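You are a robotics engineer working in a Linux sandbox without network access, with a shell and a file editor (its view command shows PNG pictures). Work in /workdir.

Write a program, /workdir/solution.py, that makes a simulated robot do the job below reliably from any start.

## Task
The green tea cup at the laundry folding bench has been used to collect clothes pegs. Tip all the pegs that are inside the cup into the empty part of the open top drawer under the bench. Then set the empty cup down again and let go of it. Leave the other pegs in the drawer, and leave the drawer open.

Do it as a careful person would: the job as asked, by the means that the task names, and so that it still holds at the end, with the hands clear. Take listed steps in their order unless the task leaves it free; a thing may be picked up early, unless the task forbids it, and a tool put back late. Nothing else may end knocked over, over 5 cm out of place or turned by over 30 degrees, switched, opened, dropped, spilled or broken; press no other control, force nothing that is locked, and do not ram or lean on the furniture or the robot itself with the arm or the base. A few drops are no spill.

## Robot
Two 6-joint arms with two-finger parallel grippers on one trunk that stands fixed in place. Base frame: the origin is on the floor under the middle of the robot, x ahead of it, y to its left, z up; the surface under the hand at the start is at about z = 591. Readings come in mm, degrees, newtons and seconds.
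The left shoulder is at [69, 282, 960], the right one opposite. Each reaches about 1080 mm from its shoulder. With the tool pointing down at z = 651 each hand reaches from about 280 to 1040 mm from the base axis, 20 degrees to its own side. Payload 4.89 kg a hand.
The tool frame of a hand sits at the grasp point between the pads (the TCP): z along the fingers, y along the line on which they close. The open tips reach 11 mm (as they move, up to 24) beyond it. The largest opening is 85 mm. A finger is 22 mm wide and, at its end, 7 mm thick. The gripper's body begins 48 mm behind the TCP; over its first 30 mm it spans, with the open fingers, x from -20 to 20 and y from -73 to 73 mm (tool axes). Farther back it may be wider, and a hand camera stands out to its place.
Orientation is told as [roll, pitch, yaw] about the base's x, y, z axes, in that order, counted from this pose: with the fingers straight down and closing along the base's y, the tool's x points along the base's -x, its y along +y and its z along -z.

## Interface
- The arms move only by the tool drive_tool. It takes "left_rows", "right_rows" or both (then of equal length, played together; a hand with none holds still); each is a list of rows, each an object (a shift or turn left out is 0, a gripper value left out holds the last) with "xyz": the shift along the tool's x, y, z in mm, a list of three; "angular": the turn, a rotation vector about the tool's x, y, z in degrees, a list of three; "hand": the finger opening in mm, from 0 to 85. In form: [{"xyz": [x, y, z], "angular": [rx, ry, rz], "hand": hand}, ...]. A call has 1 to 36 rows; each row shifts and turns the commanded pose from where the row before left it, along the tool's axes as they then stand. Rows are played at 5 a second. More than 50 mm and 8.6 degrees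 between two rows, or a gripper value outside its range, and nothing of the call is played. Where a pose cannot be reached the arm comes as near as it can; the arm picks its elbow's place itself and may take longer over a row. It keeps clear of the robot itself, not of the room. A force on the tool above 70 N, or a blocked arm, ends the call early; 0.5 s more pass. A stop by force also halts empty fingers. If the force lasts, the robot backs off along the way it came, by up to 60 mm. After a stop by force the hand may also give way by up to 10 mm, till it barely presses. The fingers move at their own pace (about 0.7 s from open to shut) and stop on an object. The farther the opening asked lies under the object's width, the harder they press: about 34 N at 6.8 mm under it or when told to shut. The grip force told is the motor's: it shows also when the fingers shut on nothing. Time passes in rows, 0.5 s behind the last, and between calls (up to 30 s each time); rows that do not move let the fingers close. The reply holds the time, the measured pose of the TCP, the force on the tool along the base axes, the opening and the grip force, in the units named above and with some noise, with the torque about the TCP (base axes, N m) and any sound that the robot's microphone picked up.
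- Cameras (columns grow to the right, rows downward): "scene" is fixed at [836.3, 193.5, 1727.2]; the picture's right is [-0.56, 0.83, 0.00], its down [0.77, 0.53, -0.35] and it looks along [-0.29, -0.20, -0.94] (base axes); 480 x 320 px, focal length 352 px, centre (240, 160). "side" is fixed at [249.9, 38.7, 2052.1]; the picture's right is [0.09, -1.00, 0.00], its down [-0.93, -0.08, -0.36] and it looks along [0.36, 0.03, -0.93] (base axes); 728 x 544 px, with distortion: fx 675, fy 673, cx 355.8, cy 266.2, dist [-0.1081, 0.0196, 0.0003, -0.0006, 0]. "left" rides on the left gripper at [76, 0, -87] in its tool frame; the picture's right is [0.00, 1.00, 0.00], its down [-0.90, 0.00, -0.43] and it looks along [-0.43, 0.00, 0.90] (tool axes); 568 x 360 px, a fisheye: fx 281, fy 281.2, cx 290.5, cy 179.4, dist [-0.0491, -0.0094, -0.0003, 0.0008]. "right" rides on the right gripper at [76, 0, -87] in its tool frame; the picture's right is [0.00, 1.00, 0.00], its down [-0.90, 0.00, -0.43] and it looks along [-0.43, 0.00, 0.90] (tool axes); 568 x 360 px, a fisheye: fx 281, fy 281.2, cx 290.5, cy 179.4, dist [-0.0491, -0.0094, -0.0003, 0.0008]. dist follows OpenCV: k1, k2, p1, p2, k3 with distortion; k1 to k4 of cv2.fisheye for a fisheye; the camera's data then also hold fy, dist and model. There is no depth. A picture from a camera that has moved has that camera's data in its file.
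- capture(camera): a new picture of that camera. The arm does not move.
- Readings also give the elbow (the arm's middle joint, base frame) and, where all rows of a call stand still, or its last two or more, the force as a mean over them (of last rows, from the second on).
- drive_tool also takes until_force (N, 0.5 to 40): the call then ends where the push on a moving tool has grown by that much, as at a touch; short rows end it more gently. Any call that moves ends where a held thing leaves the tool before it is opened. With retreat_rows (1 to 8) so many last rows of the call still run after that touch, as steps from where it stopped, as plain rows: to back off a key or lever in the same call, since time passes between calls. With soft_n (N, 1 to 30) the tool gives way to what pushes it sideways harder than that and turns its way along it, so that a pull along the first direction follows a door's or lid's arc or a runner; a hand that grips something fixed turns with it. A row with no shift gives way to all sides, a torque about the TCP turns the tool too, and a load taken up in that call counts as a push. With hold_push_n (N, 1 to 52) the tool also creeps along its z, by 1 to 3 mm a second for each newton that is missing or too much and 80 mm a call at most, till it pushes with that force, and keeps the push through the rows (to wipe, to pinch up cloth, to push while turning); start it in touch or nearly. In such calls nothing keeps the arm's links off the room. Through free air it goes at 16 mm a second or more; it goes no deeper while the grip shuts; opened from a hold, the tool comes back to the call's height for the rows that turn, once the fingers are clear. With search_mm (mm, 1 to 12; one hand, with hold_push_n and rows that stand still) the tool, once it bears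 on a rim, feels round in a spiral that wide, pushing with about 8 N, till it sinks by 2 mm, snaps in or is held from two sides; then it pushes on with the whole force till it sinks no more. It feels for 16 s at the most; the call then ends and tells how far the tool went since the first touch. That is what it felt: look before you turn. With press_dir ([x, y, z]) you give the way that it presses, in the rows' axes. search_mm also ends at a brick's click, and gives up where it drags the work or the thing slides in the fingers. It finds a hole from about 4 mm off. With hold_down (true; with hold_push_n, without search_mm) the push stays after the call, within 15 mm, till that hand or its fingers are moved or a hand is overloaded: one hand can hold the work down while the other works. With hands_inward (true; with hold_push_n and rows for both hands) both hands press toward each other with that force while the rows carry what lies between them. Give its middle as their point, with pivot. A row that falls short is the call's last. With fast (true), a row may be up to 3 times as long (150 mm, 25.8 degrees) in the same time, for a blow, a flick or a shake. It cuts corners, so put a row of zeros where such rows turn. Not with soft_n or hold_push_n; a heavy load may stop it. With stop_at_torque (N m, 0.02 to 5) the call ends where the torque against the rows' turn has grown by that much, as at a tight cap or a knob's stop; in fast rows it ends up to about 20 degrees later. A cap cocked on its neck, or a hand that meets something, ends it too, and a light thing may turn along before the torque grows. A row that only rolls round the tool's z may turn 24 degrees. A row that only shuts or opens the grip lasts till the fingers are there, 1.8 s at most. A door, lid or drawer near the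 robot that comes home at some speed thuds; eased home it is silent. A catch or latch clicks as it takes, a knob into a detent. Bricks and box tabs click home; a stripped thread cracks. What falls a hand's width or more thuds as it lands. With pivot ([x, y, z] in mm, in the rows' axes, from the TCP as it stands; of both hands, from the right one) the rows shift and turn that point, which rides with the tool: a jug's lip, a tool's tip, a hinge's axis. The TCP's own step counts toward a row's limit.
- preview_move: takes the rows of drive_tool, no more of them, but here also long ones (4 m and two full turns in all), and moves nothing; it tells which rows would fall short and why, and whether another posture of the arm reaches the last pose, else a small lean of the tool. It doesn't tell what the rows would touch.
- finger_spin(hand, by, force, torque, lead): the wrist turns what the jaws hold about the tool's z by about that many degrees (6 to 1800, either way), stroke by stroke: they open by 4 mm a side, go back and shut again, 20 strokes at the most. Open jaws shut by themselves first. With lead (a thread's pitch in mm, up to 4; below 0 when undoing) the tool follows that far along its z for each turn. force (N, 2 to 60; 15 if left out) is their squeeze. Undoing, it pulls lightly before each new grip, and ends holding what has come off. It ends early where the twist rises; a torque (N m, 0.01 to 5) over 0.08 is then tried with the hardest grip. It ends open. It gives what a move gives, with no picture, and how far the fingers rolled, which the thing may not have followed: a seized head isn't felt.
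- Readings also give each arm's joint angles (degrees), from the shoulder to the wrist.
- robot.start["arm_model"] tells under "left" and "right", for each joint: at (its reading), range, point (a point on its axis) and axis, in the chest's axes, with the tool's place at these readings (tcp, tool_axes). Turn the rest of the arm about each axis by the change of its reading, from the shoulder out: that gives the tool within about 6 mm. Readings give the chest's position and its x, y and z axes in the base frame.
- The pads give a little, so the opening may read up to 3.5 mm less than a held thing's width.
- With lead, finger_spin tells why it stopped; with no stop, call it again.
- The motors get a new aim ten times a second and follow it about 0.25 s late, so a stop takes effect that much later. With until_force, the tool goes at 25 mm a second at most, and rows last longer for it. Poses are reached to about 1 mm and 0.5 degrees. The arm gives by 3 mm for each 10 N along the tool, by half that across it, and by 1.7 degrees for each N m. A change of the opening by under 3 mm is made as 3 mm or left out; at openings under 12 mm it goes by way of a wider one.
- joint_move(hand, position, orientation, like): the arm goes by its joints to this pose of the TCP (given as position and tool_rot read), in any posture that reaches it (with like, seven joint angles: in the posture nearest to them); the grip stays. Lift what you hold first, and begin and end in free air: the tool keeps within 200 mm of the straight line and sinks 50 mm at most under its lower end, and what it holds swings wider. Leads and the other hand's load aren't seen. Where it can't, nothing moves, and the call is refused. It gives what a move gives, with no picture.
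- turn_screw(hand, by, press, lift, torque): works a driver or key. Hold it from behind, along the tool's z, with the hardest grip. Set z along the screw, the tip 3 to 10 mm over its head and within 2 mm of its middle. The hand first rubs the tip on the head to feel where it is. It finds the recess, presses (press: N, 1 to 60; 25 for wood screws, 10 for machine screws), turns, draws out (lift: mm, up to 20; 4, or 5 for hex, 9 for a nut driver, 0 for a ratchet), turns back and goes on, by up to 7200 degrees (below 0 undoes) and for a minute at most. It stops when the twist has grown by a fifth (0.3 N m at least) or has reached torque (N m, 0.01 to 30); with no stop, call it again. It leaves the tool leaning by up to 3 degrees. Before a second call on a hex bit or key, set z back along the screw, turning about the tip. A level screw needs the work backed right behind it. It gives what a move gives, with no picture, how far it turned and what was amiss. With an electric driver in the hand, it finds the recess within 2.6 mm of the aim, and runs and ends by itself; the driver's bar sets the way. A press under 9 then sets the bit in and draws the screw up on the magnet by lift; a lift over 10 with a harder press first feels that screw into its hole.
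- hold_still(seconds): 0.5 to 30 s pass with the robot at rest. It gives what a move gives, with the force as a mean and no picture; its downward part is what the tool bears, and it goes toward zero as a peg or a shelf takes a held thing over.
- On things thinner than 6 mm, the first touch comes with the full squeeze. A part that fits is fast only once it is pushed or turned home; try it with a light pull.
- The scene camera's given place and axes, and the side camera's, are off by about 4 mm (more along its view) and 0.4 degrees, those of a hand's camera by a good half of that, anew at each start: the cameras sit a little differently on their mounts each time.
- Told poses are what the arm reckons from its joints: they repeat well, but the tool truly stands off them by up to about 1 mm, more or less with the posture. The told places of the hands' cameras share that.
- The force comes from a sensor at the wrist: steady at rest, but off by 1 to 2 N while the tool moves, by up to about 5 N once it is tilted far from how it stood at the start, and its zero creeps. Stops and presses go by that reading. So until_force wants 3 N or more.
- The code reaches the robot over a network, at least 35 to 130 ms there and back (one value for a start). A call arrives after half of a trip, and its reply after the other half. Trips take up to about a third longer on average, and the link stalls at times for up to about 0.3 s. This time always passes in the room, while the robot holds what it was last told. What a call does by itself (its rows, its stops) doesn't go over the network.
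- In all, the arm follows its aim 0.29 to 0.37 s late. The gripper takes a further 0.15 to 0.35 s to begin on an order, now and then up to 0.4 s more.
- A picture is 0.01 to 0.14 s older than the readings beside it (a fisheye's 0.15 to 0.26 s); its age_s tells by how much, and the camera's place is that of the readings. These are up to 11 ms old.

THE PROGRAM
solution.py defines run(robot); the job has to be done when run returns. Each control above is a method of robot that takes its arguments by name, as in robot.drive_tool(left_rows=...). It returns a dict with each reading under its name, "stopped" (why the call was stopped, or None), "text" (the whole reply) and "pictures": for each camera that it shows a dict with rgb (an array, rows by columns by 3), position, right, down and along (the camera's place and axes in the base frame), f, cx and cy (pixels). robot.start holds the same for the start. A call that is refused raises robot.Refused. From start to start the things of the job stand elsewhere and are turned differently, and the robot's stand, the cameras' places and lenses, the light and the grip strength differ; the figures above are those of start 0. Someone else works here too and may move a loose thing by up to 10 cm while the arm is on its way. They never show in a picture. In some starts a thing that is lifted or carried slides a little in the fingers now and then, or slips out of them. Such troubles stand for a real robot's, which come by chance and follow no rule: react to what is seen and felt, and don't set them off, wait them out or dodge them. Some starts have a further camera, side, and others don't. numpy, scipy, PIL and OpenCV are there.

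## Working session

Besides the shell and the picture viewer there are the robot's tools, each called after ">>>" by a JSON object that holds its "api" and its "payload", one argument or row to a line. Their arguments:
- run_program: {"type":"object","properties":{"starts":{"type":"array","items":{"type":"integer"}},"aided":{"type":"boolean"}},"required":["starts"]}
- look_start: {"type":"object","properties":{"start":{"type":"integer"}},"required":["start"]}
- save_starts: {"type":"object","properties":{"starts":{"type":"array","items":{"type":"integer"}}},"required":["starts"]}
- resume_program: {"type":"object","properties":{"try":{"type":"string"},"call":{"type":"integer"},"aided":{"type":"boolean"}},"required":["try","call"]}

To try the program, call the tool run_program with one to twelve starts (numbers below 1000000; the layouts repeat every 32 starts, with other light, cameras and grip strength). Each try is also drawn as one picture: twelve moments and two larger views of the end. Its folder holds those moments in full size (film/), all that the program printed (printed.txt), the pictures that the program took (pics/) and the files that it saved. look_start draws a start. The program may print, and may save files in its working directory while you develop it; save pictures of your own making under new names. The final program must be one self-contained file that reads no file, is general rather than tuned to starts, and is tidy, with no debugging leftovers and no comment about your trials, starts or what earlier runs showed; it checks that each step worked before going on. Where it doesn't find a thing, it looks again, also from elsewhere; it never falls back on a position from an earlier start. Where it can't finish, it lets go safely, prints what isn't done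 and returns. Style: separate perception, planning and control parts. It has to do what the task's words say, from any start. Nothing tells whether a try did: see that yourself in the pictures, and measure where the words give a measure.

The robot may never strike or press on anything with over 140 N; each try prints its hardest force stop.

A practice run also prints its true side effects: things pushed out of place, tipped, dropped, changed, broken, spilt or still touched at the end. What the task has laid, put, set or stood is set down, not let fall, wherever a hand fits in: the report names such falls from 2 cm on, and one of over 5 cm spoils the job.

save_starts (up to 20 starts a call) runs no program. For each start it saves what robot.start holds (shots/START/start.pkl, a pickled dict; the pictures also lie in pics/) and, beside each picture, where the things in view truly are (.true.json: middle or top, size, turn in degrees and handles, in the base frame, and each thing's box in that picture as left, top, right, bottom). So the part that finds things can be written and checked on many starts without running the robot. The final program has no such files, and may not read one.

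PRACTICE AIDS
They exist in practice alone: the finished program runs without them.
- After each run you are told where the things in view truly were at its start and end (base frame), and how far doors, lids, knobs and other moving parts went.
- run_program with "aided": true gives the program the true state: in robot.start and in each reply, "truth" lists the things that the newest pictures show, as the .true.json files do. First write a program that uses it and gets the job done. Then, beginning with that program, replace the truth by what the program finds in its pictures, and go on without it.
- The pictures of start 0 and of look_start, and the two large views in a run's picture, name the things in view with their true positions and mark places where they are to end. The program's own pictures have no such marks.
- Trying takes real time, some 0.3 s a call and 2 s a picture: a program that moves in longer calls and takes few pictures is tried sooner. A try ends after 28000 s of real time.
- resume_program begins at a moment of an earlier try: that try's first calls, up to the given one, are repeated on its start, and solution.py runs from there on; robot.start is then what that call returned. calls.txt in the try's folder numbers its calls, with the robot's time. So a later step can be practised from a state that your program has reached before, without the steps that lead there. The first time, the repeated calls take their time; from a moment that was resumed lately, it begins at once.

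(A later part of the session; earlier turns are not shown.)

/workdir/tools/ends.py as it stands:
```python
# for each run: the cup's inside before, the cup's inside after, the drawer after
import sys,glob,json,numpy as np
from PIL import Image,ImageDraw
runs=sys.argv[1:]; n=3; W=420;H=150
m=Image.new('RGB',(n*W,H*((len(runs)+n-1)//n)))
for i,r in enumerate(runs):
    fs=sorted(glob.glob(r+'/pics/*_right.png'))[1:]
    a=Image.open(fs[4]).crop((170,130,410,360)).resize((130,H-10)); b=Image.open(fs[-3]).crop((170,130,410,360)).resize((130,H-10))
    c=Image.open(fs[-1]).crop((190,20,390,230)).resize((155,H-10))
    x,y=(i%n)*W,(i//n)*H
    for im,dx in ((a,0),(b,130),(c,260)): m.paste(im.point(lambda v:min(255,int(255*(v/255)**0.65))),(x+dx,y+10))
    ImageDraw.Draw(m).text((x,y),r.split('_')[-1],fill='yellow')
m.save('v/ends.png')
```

>>> {"api": "run_program", "payload": {
  "starts": [523,524,525,526,527,528,529,530,531,532,533]
}}

```text
start 523: the program ran to its end; ended at 75 s after 29 calls; force stops 0; side effects: none; picture: runs/030_start523/film.png
truly, at the start (base frame, mm): tea cup middle [955.0, -11.0, 911.0], turned 93.0 degrees; laundry chest top drawer middle [535.0, 25.0, 644.0], slid to 300.0 (shut 0.0, open 420.0); clothes peg middle [962.0, -16.0, 908.0], turned 111.0 degrees; hand towel middle [729.0, 303.0, 853.0], its own corners [[705.0, 561.0, 854.0], [483.0, 358.0, 853.0], [751.0, 57.0, 854.0], [974.0, 261.0, 854.0]], 100% lying open
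truly, at the end (base frame, mm): tea cup middle [955.0, -13.0, 911.0], turned 92.0 degrees; laundry chest top drawer middle [535.0, 25.0, 644.0], slid to 300.0 (shut 0.0, open 420.0); clothes peg middle [682.0, -65.0, 596.0], turned 82.0 degrees; clothes peg middle [681.0, -70.0, 596.0], turned 85.0 degrees; hand towel middle [729.0, 303.0, 853.0], its own corners [[705.0, 561.0, 854.0], [483.0, 358.0, 853.0], [751.0, 57.0, 854.0], [974.0, 261.0, 854.0]], 100% lying open
truly, parts that move: laundry chest top drawer slides from 0 (shut) to 420 (open) mm: 300 at the start, 300 to 300 on the way, 300 at the end; clothes peg jaw turns from 0 (shut) to 17 (open) degrees: 5.7 at the start, 5.7 to 5.7 on the way, 5.7 at the end; clothes peg jaw turns from 0 (shut) to 17 (open) degrees: 5.8 at the start, 5.8 to 5.8 on the way, 5.8 at the end; clothes peg jaw turns from 0 (shut) to 17 (open) degrees: 5.7 at the start, 5.7 to 5.7 on the way, 5.7 at the end; clothes peg jaw turns from 0 (shut) to 17 (open) degrees: 5.6 at the start, 5.6 to 5.6 on the way, 5.6 at the end; clothes peg jaw turns from 0 (shut) to 17 (open) degrees: 5.7 at the start, 5.7 to 5.7 on the way, 5.7 at the end; clothes peg jaw turns from 0 (shut) to 17 (open) degrees: 5.6 at the start, 5.6 to 5.6 on the way, 5.6 at the end; clothes peg jaw turns from 0 (shut) to 17 (open) degrees: 5.7 at the start, 5.7 to 5.7 on the way, 5.7 at the end
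Done: the pegs are in the drawer and the empty cup stands on the bench.

start 524: the program ran to its end; ended at 77 s after 29 calls; force stops 0; side effects: none; picture: runs/030_start524/film.png
truly, at the start (base frame, mm): tea cup middle [923.0, -102.0, 911.0], turned -25.0 degrees; laundry chest top drawer middle [570.0, -10.0, 644.0], slid to 300.0 (shut 0.0, open 420.0); clothes peg middle [921.0, -106.0, 908.0], turned 2.0 degrees; clothes peg middle [915.0, -107.0, 908.0], turned 2.0 degrees; hand towel middle [764.0, 268.0, 853.0], its own corners [[740.0, 526.0, 854.0], [518.0, 322.0, 853.0], [787.0, 22.0, 854.0], [1009.0, 225.0, 854.0]], 100% lying open
truly, at the end (base frame, mm): tea cup middle [924.0, -102.0, 911.0], turned -24.0 degrees; laundry chest top drawer middle [570.0, -10.0, 644.0], slid to 300.0 (shut 0.0, open 420.0); clothes peg middle [696.0, -107.0, 596.0], turned 121.0 degrees; clothes peg middle [699.0, -111.0, 596.0], turned 125.0 degrees; hand towel middle [764.0, 268.0, 853.0], its own corners [[740.0, 526.0, 854.0], [518.0, 322.0, 853.0], [787.0, 22.0, 854.0], [1009.0, 225.0, 854.0]], 100% lying open
truly, parts that move: laundry chest top drawer slides from 0 (shut) to 420 (open) mm: 300 at the start, 300 to 300 on the way, 300 at the end; clothes peg jaw turns from 0 (shut) to 17 (open) degrees: 5.7 at the start, 5.7 to 5.7 on the way, 5.7 at the end; clothes peg jaw turns from 0 (shut) to 17 (open) degrees: 5.6 at the start, 5.6 to 5.6 on the way, 5.6 at the end; clothes peg jaw turns from 0 (shut) to 17 (open) degrees: 5.7 at the start, 5.7 to 5.7 on the way, 5.7 at the end; clothes peg jaw turns from 0 (shut) to 17 (open) degrees: 5.6 at the start, 5.6 to 5.6 on the way, 5.6 at the end; clothes peg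 jaw turns from 0 (shut) to 17 (open) degrees: 5.6 at the start, 5.6 to 5.6 on the way, 5.6 at the end; clothes peg jaw turns from 0 (shut) to 17 (open) degrees: 5.7 at the start, 5.7 to 5.7 on the way, 5.7 at the end; clothes peg jaw turns from 0 (shut) to 17 (open) degrees: 5.5 at the start, 5.5 to 5.5 on the way, 5.5 at the end
Done: the pegs are in the drawer and the empty cup stands on the bench.

start 525: the program ran to its end; ended at 79 s after 30 calls; force stops 0; side effects: none; picture: runs/030_start525/film.png
truly, at the start (base frame, mm): tea cup middle [1008.0, -47.0, 911.0], turned 10.0 degrees; laundry chest top drawer middle [570.0, -10.0, 644.0], slid to 300.0 (shut 0.0, open 420.0); hand towel middle [764.0, 268.0, 853.0], its own corners [[740.0, 526.0, 854.0], [518.0, 322.0, 853.0], [787.0, 22.0, 854.0], [1009.0, 225.0, 854.0]], 100% lying open
truly, at the end (base frame, mm): tea cup middle [1012.0, -48.0, 911.0], turned 10.0 degrees; laundry chest top drawer middle [570.0, -10.0, 644.0], slid to 300.0 (shut 0.0, open 420.0); hand towel middle [764.0, 268.0, 853.0], its own corners [[740.0, 526.0, 854.0], [518.0, 322.0, 853.0], [787.0, 22.0, 854.0], [1009.0, 225.0, 854.0]], 100% lying open; clothes peg jaw middle [694.0, -155.0, 605.0], turned to 5.4 degrees (shut 0.0, open 17.0)
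truly, parts that move: laundry chest top drawer slides from 0 (shut) to 420 (open) mm: 300 at the start, 300 to 300 on the way, 300 at the end; clothes peg jaw turns from 0 (shut) to 17 (open) degrees: 5.7 at the start, 5.7 to 5.7 on the way, 5.7 at the end; clothes peg jaw turns from 0 (shut) to 17 (open) degrees: 5.6 at the start, 5.6 to 5.6 on the way, 5.6 at the end; iron heat dial turns from 0 (shut) to 270 (open) degrees: 0 at the start, 0 to 0 on the way, 0 at the end; clothes peg jaw turns from 0 (shut) to 17 (open) degrees: 5.7 at the start, 5.7 to 5.7 on the way, 5.7 at the end; clothes peg jaw turns from 0 (shut) to 17 (open) degrees: 5.6 at the start, 5.6 to 5.6 on the way, 5.6 at the end; clothes peg jaw turns from 0 (shut) to 17 (open) degrees: 5.7 at the start, 5.7 to 5.7 on the way, 5.7 at the end; clothes peg jaw turns from 0 (shut) to 17 (open) degrees: 5.6 at the start, 5.6 to 5.6 on the way, 5.6 at the end
Done: the pegs are in the drawer and the empty cup stands on the bench.

start 526: the program ran to its end; ended at 79 s after 30 calls; force stops 0; side effects: none; picture: runs/030_start526/film.png
truly, at the start (base frame, mm): tea cup middle [1030.0, -25.0, 911.0], turned 164.0 degrees; laundry chest top drawer middle [570.0, -10.0, 644.0], slid to 300.0 (shut 0.0, open 420.0); clothes peg middle [1037.0, -14.0, 908.0], turned -150.0 degrees; clothes peg middle [1041.0, -12.0, 908.0], turned -150.0 degrees; hand towel middle [764.0, 268.0, 853.0], its own corners [[740.0, 526.0, 854.0], [518.0, 322.0, 853.0], [787.0, 22.0, 854.0], [1009.0, 225.0, 854.0]], 100% lying open
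truly, at the end (base frame, mm): tea cup middle [1033.0, -25.0, 911.0], turned 164.0 degrees; laundry chest top drawer middle [570.0, -10.0, 644.0], slid to 300.0 (shut 0.0, open 420.0); clothes peg middle [654.0, -119.0, 621.0], turned 175.0 degrees; clothes peg middle [659.0, -120.0, 621.0], turned 175.0 degrees; hand towel middle [764.0, 268.0, 853.0], its own corners [[740.0, 526.0, 854.0], [518.0, 322.0, 853.0], [787.0, 22.0, 854.0], [1009.0, 225.0, 854.0]], 100% lying open; clothes peg jaw middle [645.0, -118.0, 622.0], turned to 5.7 degrees (shut 0.0, open 17.0); clothes peg jaw middle [650.0, -119.0, 621.0], turned to 5.9 degrees (shut 0.0, open 17.0)
truly, parts that move: laundry chest top drawer slides from 0 (shut) to 420 (open) mm: 300 at the start, 300 to 300 on the way, 300 at the end; clothes peg jaw turns from 0 (shut) to 17 (open) degrees: 5.6 at the start, 5.6 to 5.6 on the way, 5.6 at the end; clothes peg jaw turns from 0 (shut) to 17 (open) degrees: 5.7 at the start, 5.7 to 5.7 on the way, 5.7 at the end; iron heat dial turns from 0 (shut) to 270 (open) degrees: 0 at the start, 0 to 0 on the way, 0 at the end; clothes peg jaw turns from 0 (shut) to 17 (open) degrees: 5.7 at the start, 5.7 to 5.7 on the way, 5.7 at the end; clothes peg jaw turns from 0 (shut) to 17 (open) degrees: 5.6 at the start, 5.6 to 5.6 on the way, 5.6 at the end; clothes peg jaw turns from 0 (shut) to 17 (open) degrees: 5.7 at the start, 5.7 to 5.7 on the way, 5.7 at the end; clothes peg jaw turns from 0 (shut) to 17 (open) degrees: 5.7 at the start, 5.7 to 5.7 on the way, 5.7 at the end
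Done: the pegs are in the drawer and the empty cup stands on the bench.

start 527: the program ran to its end; ended at 75 s after 29 calls; force stops 0; side effects: none; picture: runs/030_start527/film.png
truly, at the start (base frame, mm): tea cup middle [981.0, -27.0, 911.0], turned -135.0 degrees; laundry chest top drawer middle [570.0, -10.0, 644.0], slid to 300.0 (shut 0.0, open 420.0); clothes peg middle [973.0, -25.0, 908.0], turned -77.0 degrees; hand towel middle [764.0, 268.0, 853.0], its own corners [[740.0, 526.0, 854.0], [518.0, 322.0, 853.0], [787.0, 22.0, 854.0], [1009.0, 225.0, 854.0]], 100% lying open
truly, at the end (base frame, mm): tea cup middle [983.0, -27.0, 911.0], turned -131.0 degrees; laundry chest top drawer middle [570.0, -10.0, 644.0], slid to 300.0 (shut 0.0, open 420.0); clothes peg middle [682.0, -112.0, 621.0], turned -141.0 degrees; hand towel middle [764.0, 268.0, 853.0], its own corners [[740.0, 526.0, 854.0], [518.0, 322.0, 853.0], [787.0, 22.0, 854.0], [1009.0, 225.0, 854.0]], 100% lying open; clothes peg jaw middle [671.0, -121.0, 622.0], turned to 5.4 degrees (shut 0.0, open 17.0)
truly, parts that move: laundry chest top drawer slides from 0 (shut) to 420 (open) mm: 300 at the start, 300 to 300 on the way, 300 at the end; clothes peg jaw turns from 0 (shut) to 17 (open) degrees: 5.6 at the start, 5.4 to 5.6 on the way, 5.4 at the end; clothes peg jaw turns from 0 (shut) to 17 (open) degrees: 5.6 at the start, 5.6 to 5.6 on the way, 5.6 at the end; clothes peg jaw turns from 0 (shut) to 17 (open) degrees: 5.7 at the start, 5.7 to 5.7 on the way, 5.7 at the end; clothes peg jaw turns from 0 (shut) to 17 (open) degrees: 5.7 at the start, 5.7 to 5.7 on the way, 5.7 at the end; clothes peg jaw turns from 0 (shut) to 17 (open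) degrees: 5.6 at the start, 5.6 to 5.6 on the way, 5.6 at the end; clothes peg jaw turns from 0 (shut) to 17 (open) degrees: 5.7 at the start, 5.7 to 5.7 on the way, 5.7 at the end; clothes peg jaw turns from 0 (shut) to 17 (open) degrees: 5.6 at the start, 5.6 to 5.6 on the way, 5.6 at the end
Done: the pegs are in the drawer and the empty cup stands on the bench.

start 528: the program ran to its end; ended at 77 s after 30 calls; force stops 0; side effects: none; picture: runs/030_start528/film.png
truly, at the start (base frame, mm): tea cup middle [945.0, -62.0, 911.0], turned -51.0 degrees; laundry chest top drawer middle [570.0, -10.0, 644.0], slid to 300.0 (shut 0.0, open 420.0); clothes peg middle [935.0, -56.0, 908.0], turned -45.0 degrees; hand towel middle [764.0, 268.0, 853.0], its own corners [[740.0, 526.0, 854.0], [518.0, 322.0, 853.0], [787.0, 22.0, 854.0], [1009.0, 225.0, 854.0]], 100% lying open
truly, at the end (base frame, mm): tea cup middle [949.0, -64.0, 911.0], turned -52.0 degrees; laundry chest top drawer middle [570.0, -10.0, 644.0], slid to 300.0 (shut 0.0, open 420.0); clothes peg middle [657.0, -120.0, 596.0], turned -131.0 degrees; clothes peg middle [660.0, -116.0, 596.0], turned -127.0 degrees; hand towel middle [764.0, 268.0, 853.0], its own corners [[740.0, 526.0, 854.0], [518.0, 322.0, 853.0], [787.0, 22.0, 854.0], [1009.0, 225.0, 854.0]], 100% lying open
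truly, parts that move: laundry chest top drawer slides from 0 (shut) to 420 (open) mm: 300 at the start, 300 to 300 on the way, 300 at the end; clothes peg jaw turns from 0 (shut) to 17 (open) degrees: 5.7 at the start, 5.7 to 5.7 on the way, 5.7 at the end; clothes peg jaw turns from 0 (shut) to 17 (open) degrees: 5.6 at the start, 5.6 to 5.6 on the way, 5.6 at the end; clothes peg jaw turns from 0 (shut) to 17 (open) degrees: 5.7 at the start, 5.7 to 5.7 on the way, 5.7 at the end; clothes peg jaw turns from 0 (shut) to 17 (open) degrees: 5.6 at the start, 5.6 to 5.6 on the way, 5.6 at the end; clothes peg jaw turns from 0 (shut) to 17 (open) degrees: 5.7 at the start, 5.7 to 5.7 on the way, 5.7 at the end; clothes peg jaw turns from 0 (shut) to 17 (open) degrees: 5.6 at the start, 5.6 to 5.6 on the way, 5.6 at the end; clothes peg jaw turns from 0 (shut) to 17 (open) degrees: 5.7 at the start, 5.7 to 5.7 on the way, 5.7 at the end
Done: the pegs are in the drawer and the empty cup stands on the bench.

start 529: the program ran to its end; ended at 102 s after 44 calls; force stops 0; side effects: none; picture: runs/030_start529/film.png
truly, at the start (base frame, mm): tea cup middle [597.0, -618.0, 911.0], turned -81.0 degrees; laundry chest top drawer middle [396.0, -310.0, 644.0], slid to 300.0 (shut 0.0, open 420.0); clothes peg middle [588.0, -610.0, 908.0], turned -66.0 degrees; clothes peg jaw middle [590.0, -613.0, 910.0], turned to 5.9 degrees (shut 0.0, open 17.0); clothes peg jaw middle [592.0, -618.0, 911.0], turned to 5.8 degrees (shut 0.0, open 17.0); handkerchief middle [709.0, -828.0, 873.0], its own corners [[850.0, -958.0, 873.0], [839.0, -698.0, 874.0], [577.0, -704.0, 873.0], [587.0, -964.0, 874.0]], 100% lying open; ironing pad middle [710.0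, -830.0, 861.0], turned 90.0 degrees
truly, at the end (base frame, mm): tea cup middle [597.0, -617.0, 911.0], turned -80.0 degrees; laundry chest top drawer middle [396.0, -310.0, 644.0], slid to 300.0 (shut 0.0, open 420.0); clothes peg middle [366.0, -422.0, 602.0], turned 103.0 degrees; clothes peg middle [366.0, -423.0, 607.0], turned -77.0 degrees
truly, parts that move: laundry chest top drawer slides from 0 (shut) to 420 (open) mm: 300 at the start, 300 to 300 on the way, 300 at the end; clothes peg jaw turns from 0 (shut) to 17 (open) degrees: 5.9 at the start, 5.9 to 5.9 on the way, 5.9 at the end; clothes peg jaw turns from 0 (shut) to 17 (open) degrees: 5.8 at the start, 5.5 to 5.8 on the way, 5.5 at the end; clothes peg jaw turns from 0 (shut) to 17 (open) degrees: 5.9 at the start, 5.9 to 5.9 on the way, 5.9 at the end; clothes peg jaw turns from 0 (shut) to 17 (open) degrees: 6 at the start, 6 to 6 on the way, 6 at the end; clothes peg jaw turns from 0 (shut) to 17 (open) degrees: 5.7 at the start, 5.7 to 5.7 on the way, 5.7 at the end; clothes peg jaw turns from 0 (shut) to 17 (open) degrees: 5.9 at the start, 5.9 to 5.9 on the way, 5.9 at the end; clothes peg jaw turns from 0 (shut) to 17 (open) degrees: 5.5 at the start, 5.5 to 5.5 on the way, 5.5 at the end
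Done: the pegs are in the drawer and the empty cup stands on the bench.

start 530: the program ran to its end; ended at 79 s after 30 calls; force stops 0; side effects: none; picture: runs/030_start530/film.png
truly, at the start (base frame, mm): tea cup middle [918.0, -31.0, 911.0], turned -94.0 degrees; laundry chest top drawer middle [535.0, 25.0, 644.0], slid to 300.0 (shut 0.0, open 420.0); clothes peg middle [909.0, -28.0, 908.0], turned -52.0 degrees; clothes peg middle [906.0, -23.0, 908.0], turned -52.0 degrees; hand towel middle [729.0, 303.0, 853.0], its own corners [[705.0, 561.0, 854.0], [483.0, 358.0, 853.0], [751.0, 57.0, 854.0], [974.0, 261.0, 854.0]], 100% lying open
truly, at the end (base frame, mm): tea cup middle [920.0, -33.0, 911.0], turned -90.0 degrees; laundry chest top drawer middle [535.0, 25.0, 644.0], slid to 300.0 (shut 0.0, open 420.0); clothes peg middle [615.0, -108.0, 621.0], turned -156.0 degrees; clothes peg middle [620.0, -106.0, 621.0], turned -156.0 degrees; hand towel middle [729.0, 303.0, 853.0], its own corners [[705.0, 561.0, 854.0], [483.0, 358.0, 853.0], [751.0, 57.0, 854.0], [974.0, 261.0, 854.0]], 100% lying open; clothes peg jaw middle [607.0, -112.0, 622.0], turned to 5.5 degrees (shut 0.0, open 17.0); clothes peg jaw middle [612.0, -109.0, 621.0], turned to 5.7 degrees (shut 0.0, open 17.0)
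truly, parts that move: laundry chest top drawer slides from 0 (shut) to 420 (open) mm: 300 at the start, 300 to 300 on the way, 300 at the end; clothes peg jaw turns from 0 (shut) to 17 (open) degrees: 5.7 at the start, 5.7 to 5.7 on the way, 5.7 at the end; clothes peg jaw turns from 0 (shut) to 17 (open) degrees: 5.6 at the start, 5.6 to 5.6 on the way, 5.6 at the end; clothes peg jaw turns from 0 (shut) to 17 (open) degrees: 5.7 at the start, 5.7 to 5.7 on the way, 5.7 at the end; clothes peg jaw turns from 0 (shut) to 17 (open) degrees: 5.6 at the start, 5.6 to 5.6 on the way, 5.6 at the end; clothes peg jaw turns from 0 (shut) to 17 (open) degrees: 5.7 at the start, 5.7 to 5.7 on the way, 5.7 at the end; clothes peg jaw turns from 0 (shut) to 17 (open) degrees: 5.6 at the start, 5.6 to 5.6 on the way, 5.6 at the end; clothes peg jaw turns from 0 (shut) to 17 (open) degrees: 5.7 at the start, 5.7 to 5.7 on the way, 5.7 at the end
Done: the pegs are in the drawer and the empty cup stands on the bench.

start 531: the program ran to its end; ended at 131 s after 64 calls; force stops 0; side effects: none; picture: runs/030_start531/film.png
truly, at the start (base frame, mm): tea cup middle [957.0, -66.0, 911.0], turned -116.0 degrees; laundry chest top drawer middle [605.0, 25.0, 644.0], slid to 300.0 (shut 0.0, open 420.0); clothes peg middle [954.0, -51.0, 907.0], turned -98.0 degrees; hand towel middle [800.0, 303.0, 853.0], its own corners [[776.0, 561.0, 854.0], [553.0, 358.0, 853.0], [822.0, 57.0, 854.0], [1044.0, 261.0, 854.0]], 100% lying open
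truly, at the end (base frame, mm): tea cup middle [966.0, -73.0, 911.0], turned -132.0 degrees; laundry chest top drawer middle [605.0, 25.0, 644.0], slid to 300.0 (shut 0.0, open 420.0); clothes peg middle [689.0, -100.0, 596.0], turned -134.0 degrees; clothes peg middle [693.0, -97.0, 596.0], turned -132.0 degrees; hand towel middle [800.0, 303.0, 853.0], its own corners [[776.0, 561.0, 854.0], [553.0, 358.0, 853.0], [822.0, 57.0, 854.0], [1044.0, 261.0, 854.0]], 100% lying open
truly, parts that move: laundry chest top drawer slides from 0 (shut) to 420 (open) mm: 300 at the start, 300 to 300 on the way, 300 at the end; clothes peg jaw turns from 0 (shut) to 17 (open) degrees: 5.6 at the start, 5.6 to 5.6 on the way, 5.6 at the end; clothes peg jaw turns from 0 (shut) to 17 (open) degrees: 5.7 at the start, 5.7 to 5.7 on the way, 5.7 at the end; clothes peg jaw turns from 0 (shut) to 17 (open) degrees: -0 at the start, -0 to -0 on the way, -0 at the end; clothes peg jaw turns from 0 (shut) to 17 (open) degrees: 5.7 at the start, 5.7 to 5.7 on the way, 5.7 at the end; clothes peg jaw turns from 0 (shut) to 17 (open) degrees: 5.6 at the start, 5.6 to 5.6 on the way, 5.6 at the end; clothes peg jaw turns from 0 (shut) to 17 (open) degrees: 5.7 at the start, 5.7 to 5.7 on the way, 5.7 at the end; clothes peg jaw turns from 0 (shut) to 17 (open) degrees: 5.6 at the start, 5.6 to 5.6 on the way, 5.6 at the end
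Done: the pegs are in the drawer and the empty cup stands on the bench.

start 532: the program ran to its end; ended at 77 s after 30 calls; force stops 0; side effects: none; picture: runs/030_start532/film.png
truly, at the start (base frame, mm): tea cup middle [1006.0, -4.0, 911.0], turned -69.0 degrees; laundry chest top drawer middle [605.0, 25.0, 644.0], slid to 300.0 (shut 0.0, open 420.0); clothes peg middle [1003.0, -13.0, 908.0], turned -20.0 degrees; clothes peg middle [998.0, -10.0, 908.0], turned -22.0 degrees; hand towel middle [800.0, 303.0, 853.0], its own corners [[776.0, 561.0, 854.0], [553.0, 358.0, 853.0], [822.0, 57.0, 854.0], [1044.0, 261.0, 854.0]], 100% lying open
truly, at the end (base frame, mm): tea cup middle [1024.0, -9.0, 911.0], turned -80.0 degrees; laundry chest top drawer middle [605.0, 25.0, 644.0], slid to 300.0 (shut 0.0, open 420.0); clothes peg middle [711.0, -41.0, 597.0], turned -29.0 degrees; clothes peg middle [710.0, -40.0, 593.0], turned -29.0 degrees; hand towel middle [800.0, 303.0, 853.0], its own corners [[776.0, 561.0, 854.0], [553.0, 358.0, 853.0], [822.0, 57.0, 854.0], [1044.0, 261.0, 854.0]], 100% lying open; clothes peg jaw middle [712.0, -41.0, 606.0], turned to 5.6 degrees (shut 0.0, open 17.0)
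truly, parts that move: laundry chest top drawer slides from 0 (shut) to 420 (open) mm: 300 at the start, 300 to 300 on the way, 300 at the end; clothes peg jaw turns from 0 (shut) to 17 (open) degrees: 5.7 at the start, 5.7 to 5.7 on the way, 5.7 at the end; clothes peg jaw turns from 0 (shut) to 17 (open) degrees: 5.6 at the start, 5.6 to 5.6 on the way, 5.6 at the end; clothes peg jaw turns from 0 (shut) to 17 (open) degrees: 5.7 at the start, 5.7 to 5.7 on the way, 5.7 at the end; clothes peg jaw turns from 0 (shut) to 17 (open) degrees: 5.6 at the start, 5.6 to 5.6 on the way, 5.6 at the end; clothes peg jaw turns from 0 (shut) to 17 (open) degrees: 5.7 at the start, 5.7 to 5.7 on the way, 5.7 at the end; clothes peg jaw turns from 0 (shut) to 17 (open) degrees: 5.6 at the start, 5.6 to 5.6 on the way, 5.6 at the end; clothes peg jaw turns from 0 (shut) to 17 (open) degrees: 5.7 at the start, 5.7 to 5.7 on the way, 5.7 at the end
Done: the pegs are in the drawer and the empty cup stands on the bench.

start 533: the program ran to its end; ended at 77 s after 30 calls; force stops 0; side effects: none; picture: runs/030_start533/film.png
truly, at the start (base frame, mm): tea cup middle [891.0, -66.0, 911.0], turned 89.0 degrees; laundry chest top drawer middle [535.0, 25.0, 644.0], slid to 300.0 (shut 0.0, open 420.0); hand towel middle [729.0, 303.0, 853.0], its own corners [[705.0, 561.0, 854.0], [483.0, 358.0, 853.0], [751.0, 57.0, 854.0], [974.0, 261.0, 854.0]], 100% lying open
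truly, at the end (base frame, mm): tea cup middle [893.0, -69.0, 911.0], turned 83.0 degrees; laundry chest top drawer middle [535.0, 25.0, 644.0], slid to 300.0 (shut 0.0, open 420.0); hand towel middle [729.0, 303.0, 853.0], its own corners [[705.0, 561.0, 854.0], [483.0, 358.0, 853.0], [751.0, 57.0, 854.0], [974.0, 261.0, 854.0]], 100% lying open; clothes peg jaw middle [614.0, -98.0, 605.0], turned to 5.5 degrees (shut 0.0, open 17.0)
truly, parts that move: laundry chest top drawer slides from 0 (shut) to 420 (open) mm: 300 at the start, 300 to 300 on the way, 300 at the end; clothes peg jaw turns from 0 (shut) to 17 (open) degrees: 5.6 at the start, 5.5 to 5.6 on the way, 5.5 at the end; clothes peg jaw turns from 0 (shut) to 17 (open) degrees: 5.6 at the start, 5.6 to 5.6 on the way, 5.6 at the end; clothes peg jaw turns from 0 (shut) to 17 (open) degrees: 5.7 at the start, 5.7 to 5.7 on the way, 5.7 at the end; clothes peg jaw turns from 0 (shut) to 17 (open) degrees: 5.6 at the start, 5.6 to 5.6 on the way, 5.6 at the end; clothes peg jaw turns from 0 (shut) to 17 (open) degrees: 5.7 at the start, 5.7 to 5.7 on the way, 5.7 at the end; clothes peg jaw turns from 0 (shut) to 17 (open) degrees: 5.6 at the start, 5.6 to 5.6 on the way, 5.6 at the end; clothes peg jaw turns from 0 (shut) to 17 (open) degrees: 5.7 at the start, 5.7 to 5.7 on the way, 5.7 at the end
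Done: the pegs are in the drawer and the empty cup stands on the bench.
```

```bash
cd /workdir && python3 tools/ends.py runs/030_* && for r in runs/030_*; do echo == $r; cat $r/printed.txt; done; ls runs/030_start526 runs/030_start526/film runs/030_start526/pics
```

```text
== runs/030_start523
Done: the pegs are in the drawer and the empty cup stands on the bench.
== runs/030_start524
Done: the pegs are in the drawer and the empty cup stands on the bench.
== runs/030_start525
Done: the pegs are in the drawer and the empty cup stands on the bench.
== runs/030_start526
Done: the pegs are in the drawer and the empty cup stands on the bench.
== runs/030_start527
Done: the pegs are in the drawer and the empty cup stands on the bench.
== runs/030_start528
Done: the pegs are in the drawer and the empty cup stands on the bench.
== runs/030_start529
Done: the pegs are in the drawer and the empty cup stands on the bench.
== runs/030_start530
Done: the pegs are in the drawer and the empty cup stands on the bench.
== runs/030_start531
Done: the pegs are in the drawer and the empty cup stands on the bench.
== runs/030_start532
Done: the pegs are in the drawer and the empty cup stands on the bench.
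== runs/030_start533
Done: the pegs are in the drawer and the empty cup stands on the bench.
runs/030_start526:
calls.txt
film
film.png
pics
printed.txt
solution.py

runs/030_start526/film:
00_0s.png
01_10s.png
02_18s.png
03_25s.png
04_36s.png
05_48s.png
06_48s.png
07_56s.png
08_63s.png
09_69s.png
10_78s.png
11_79s.png

runs/030_start526/pics:
000_left.json
000_left.png
000_right.json
000_right.png
000_scene.json
000_scene.png
000_side.json
000_side.png
004_right.json
004_right.png
007_right.json
007_right.png
009_right.json
009_right.png
012_right.json
012_right.png
015_right.json
015_right.png
018_right.json
018_right.png
023_right.json
023_right.png
026_right.json
026_right.png
029_right.json
029_right.png
036_right.json
036_right.png
039_right.json
039_right.png
```

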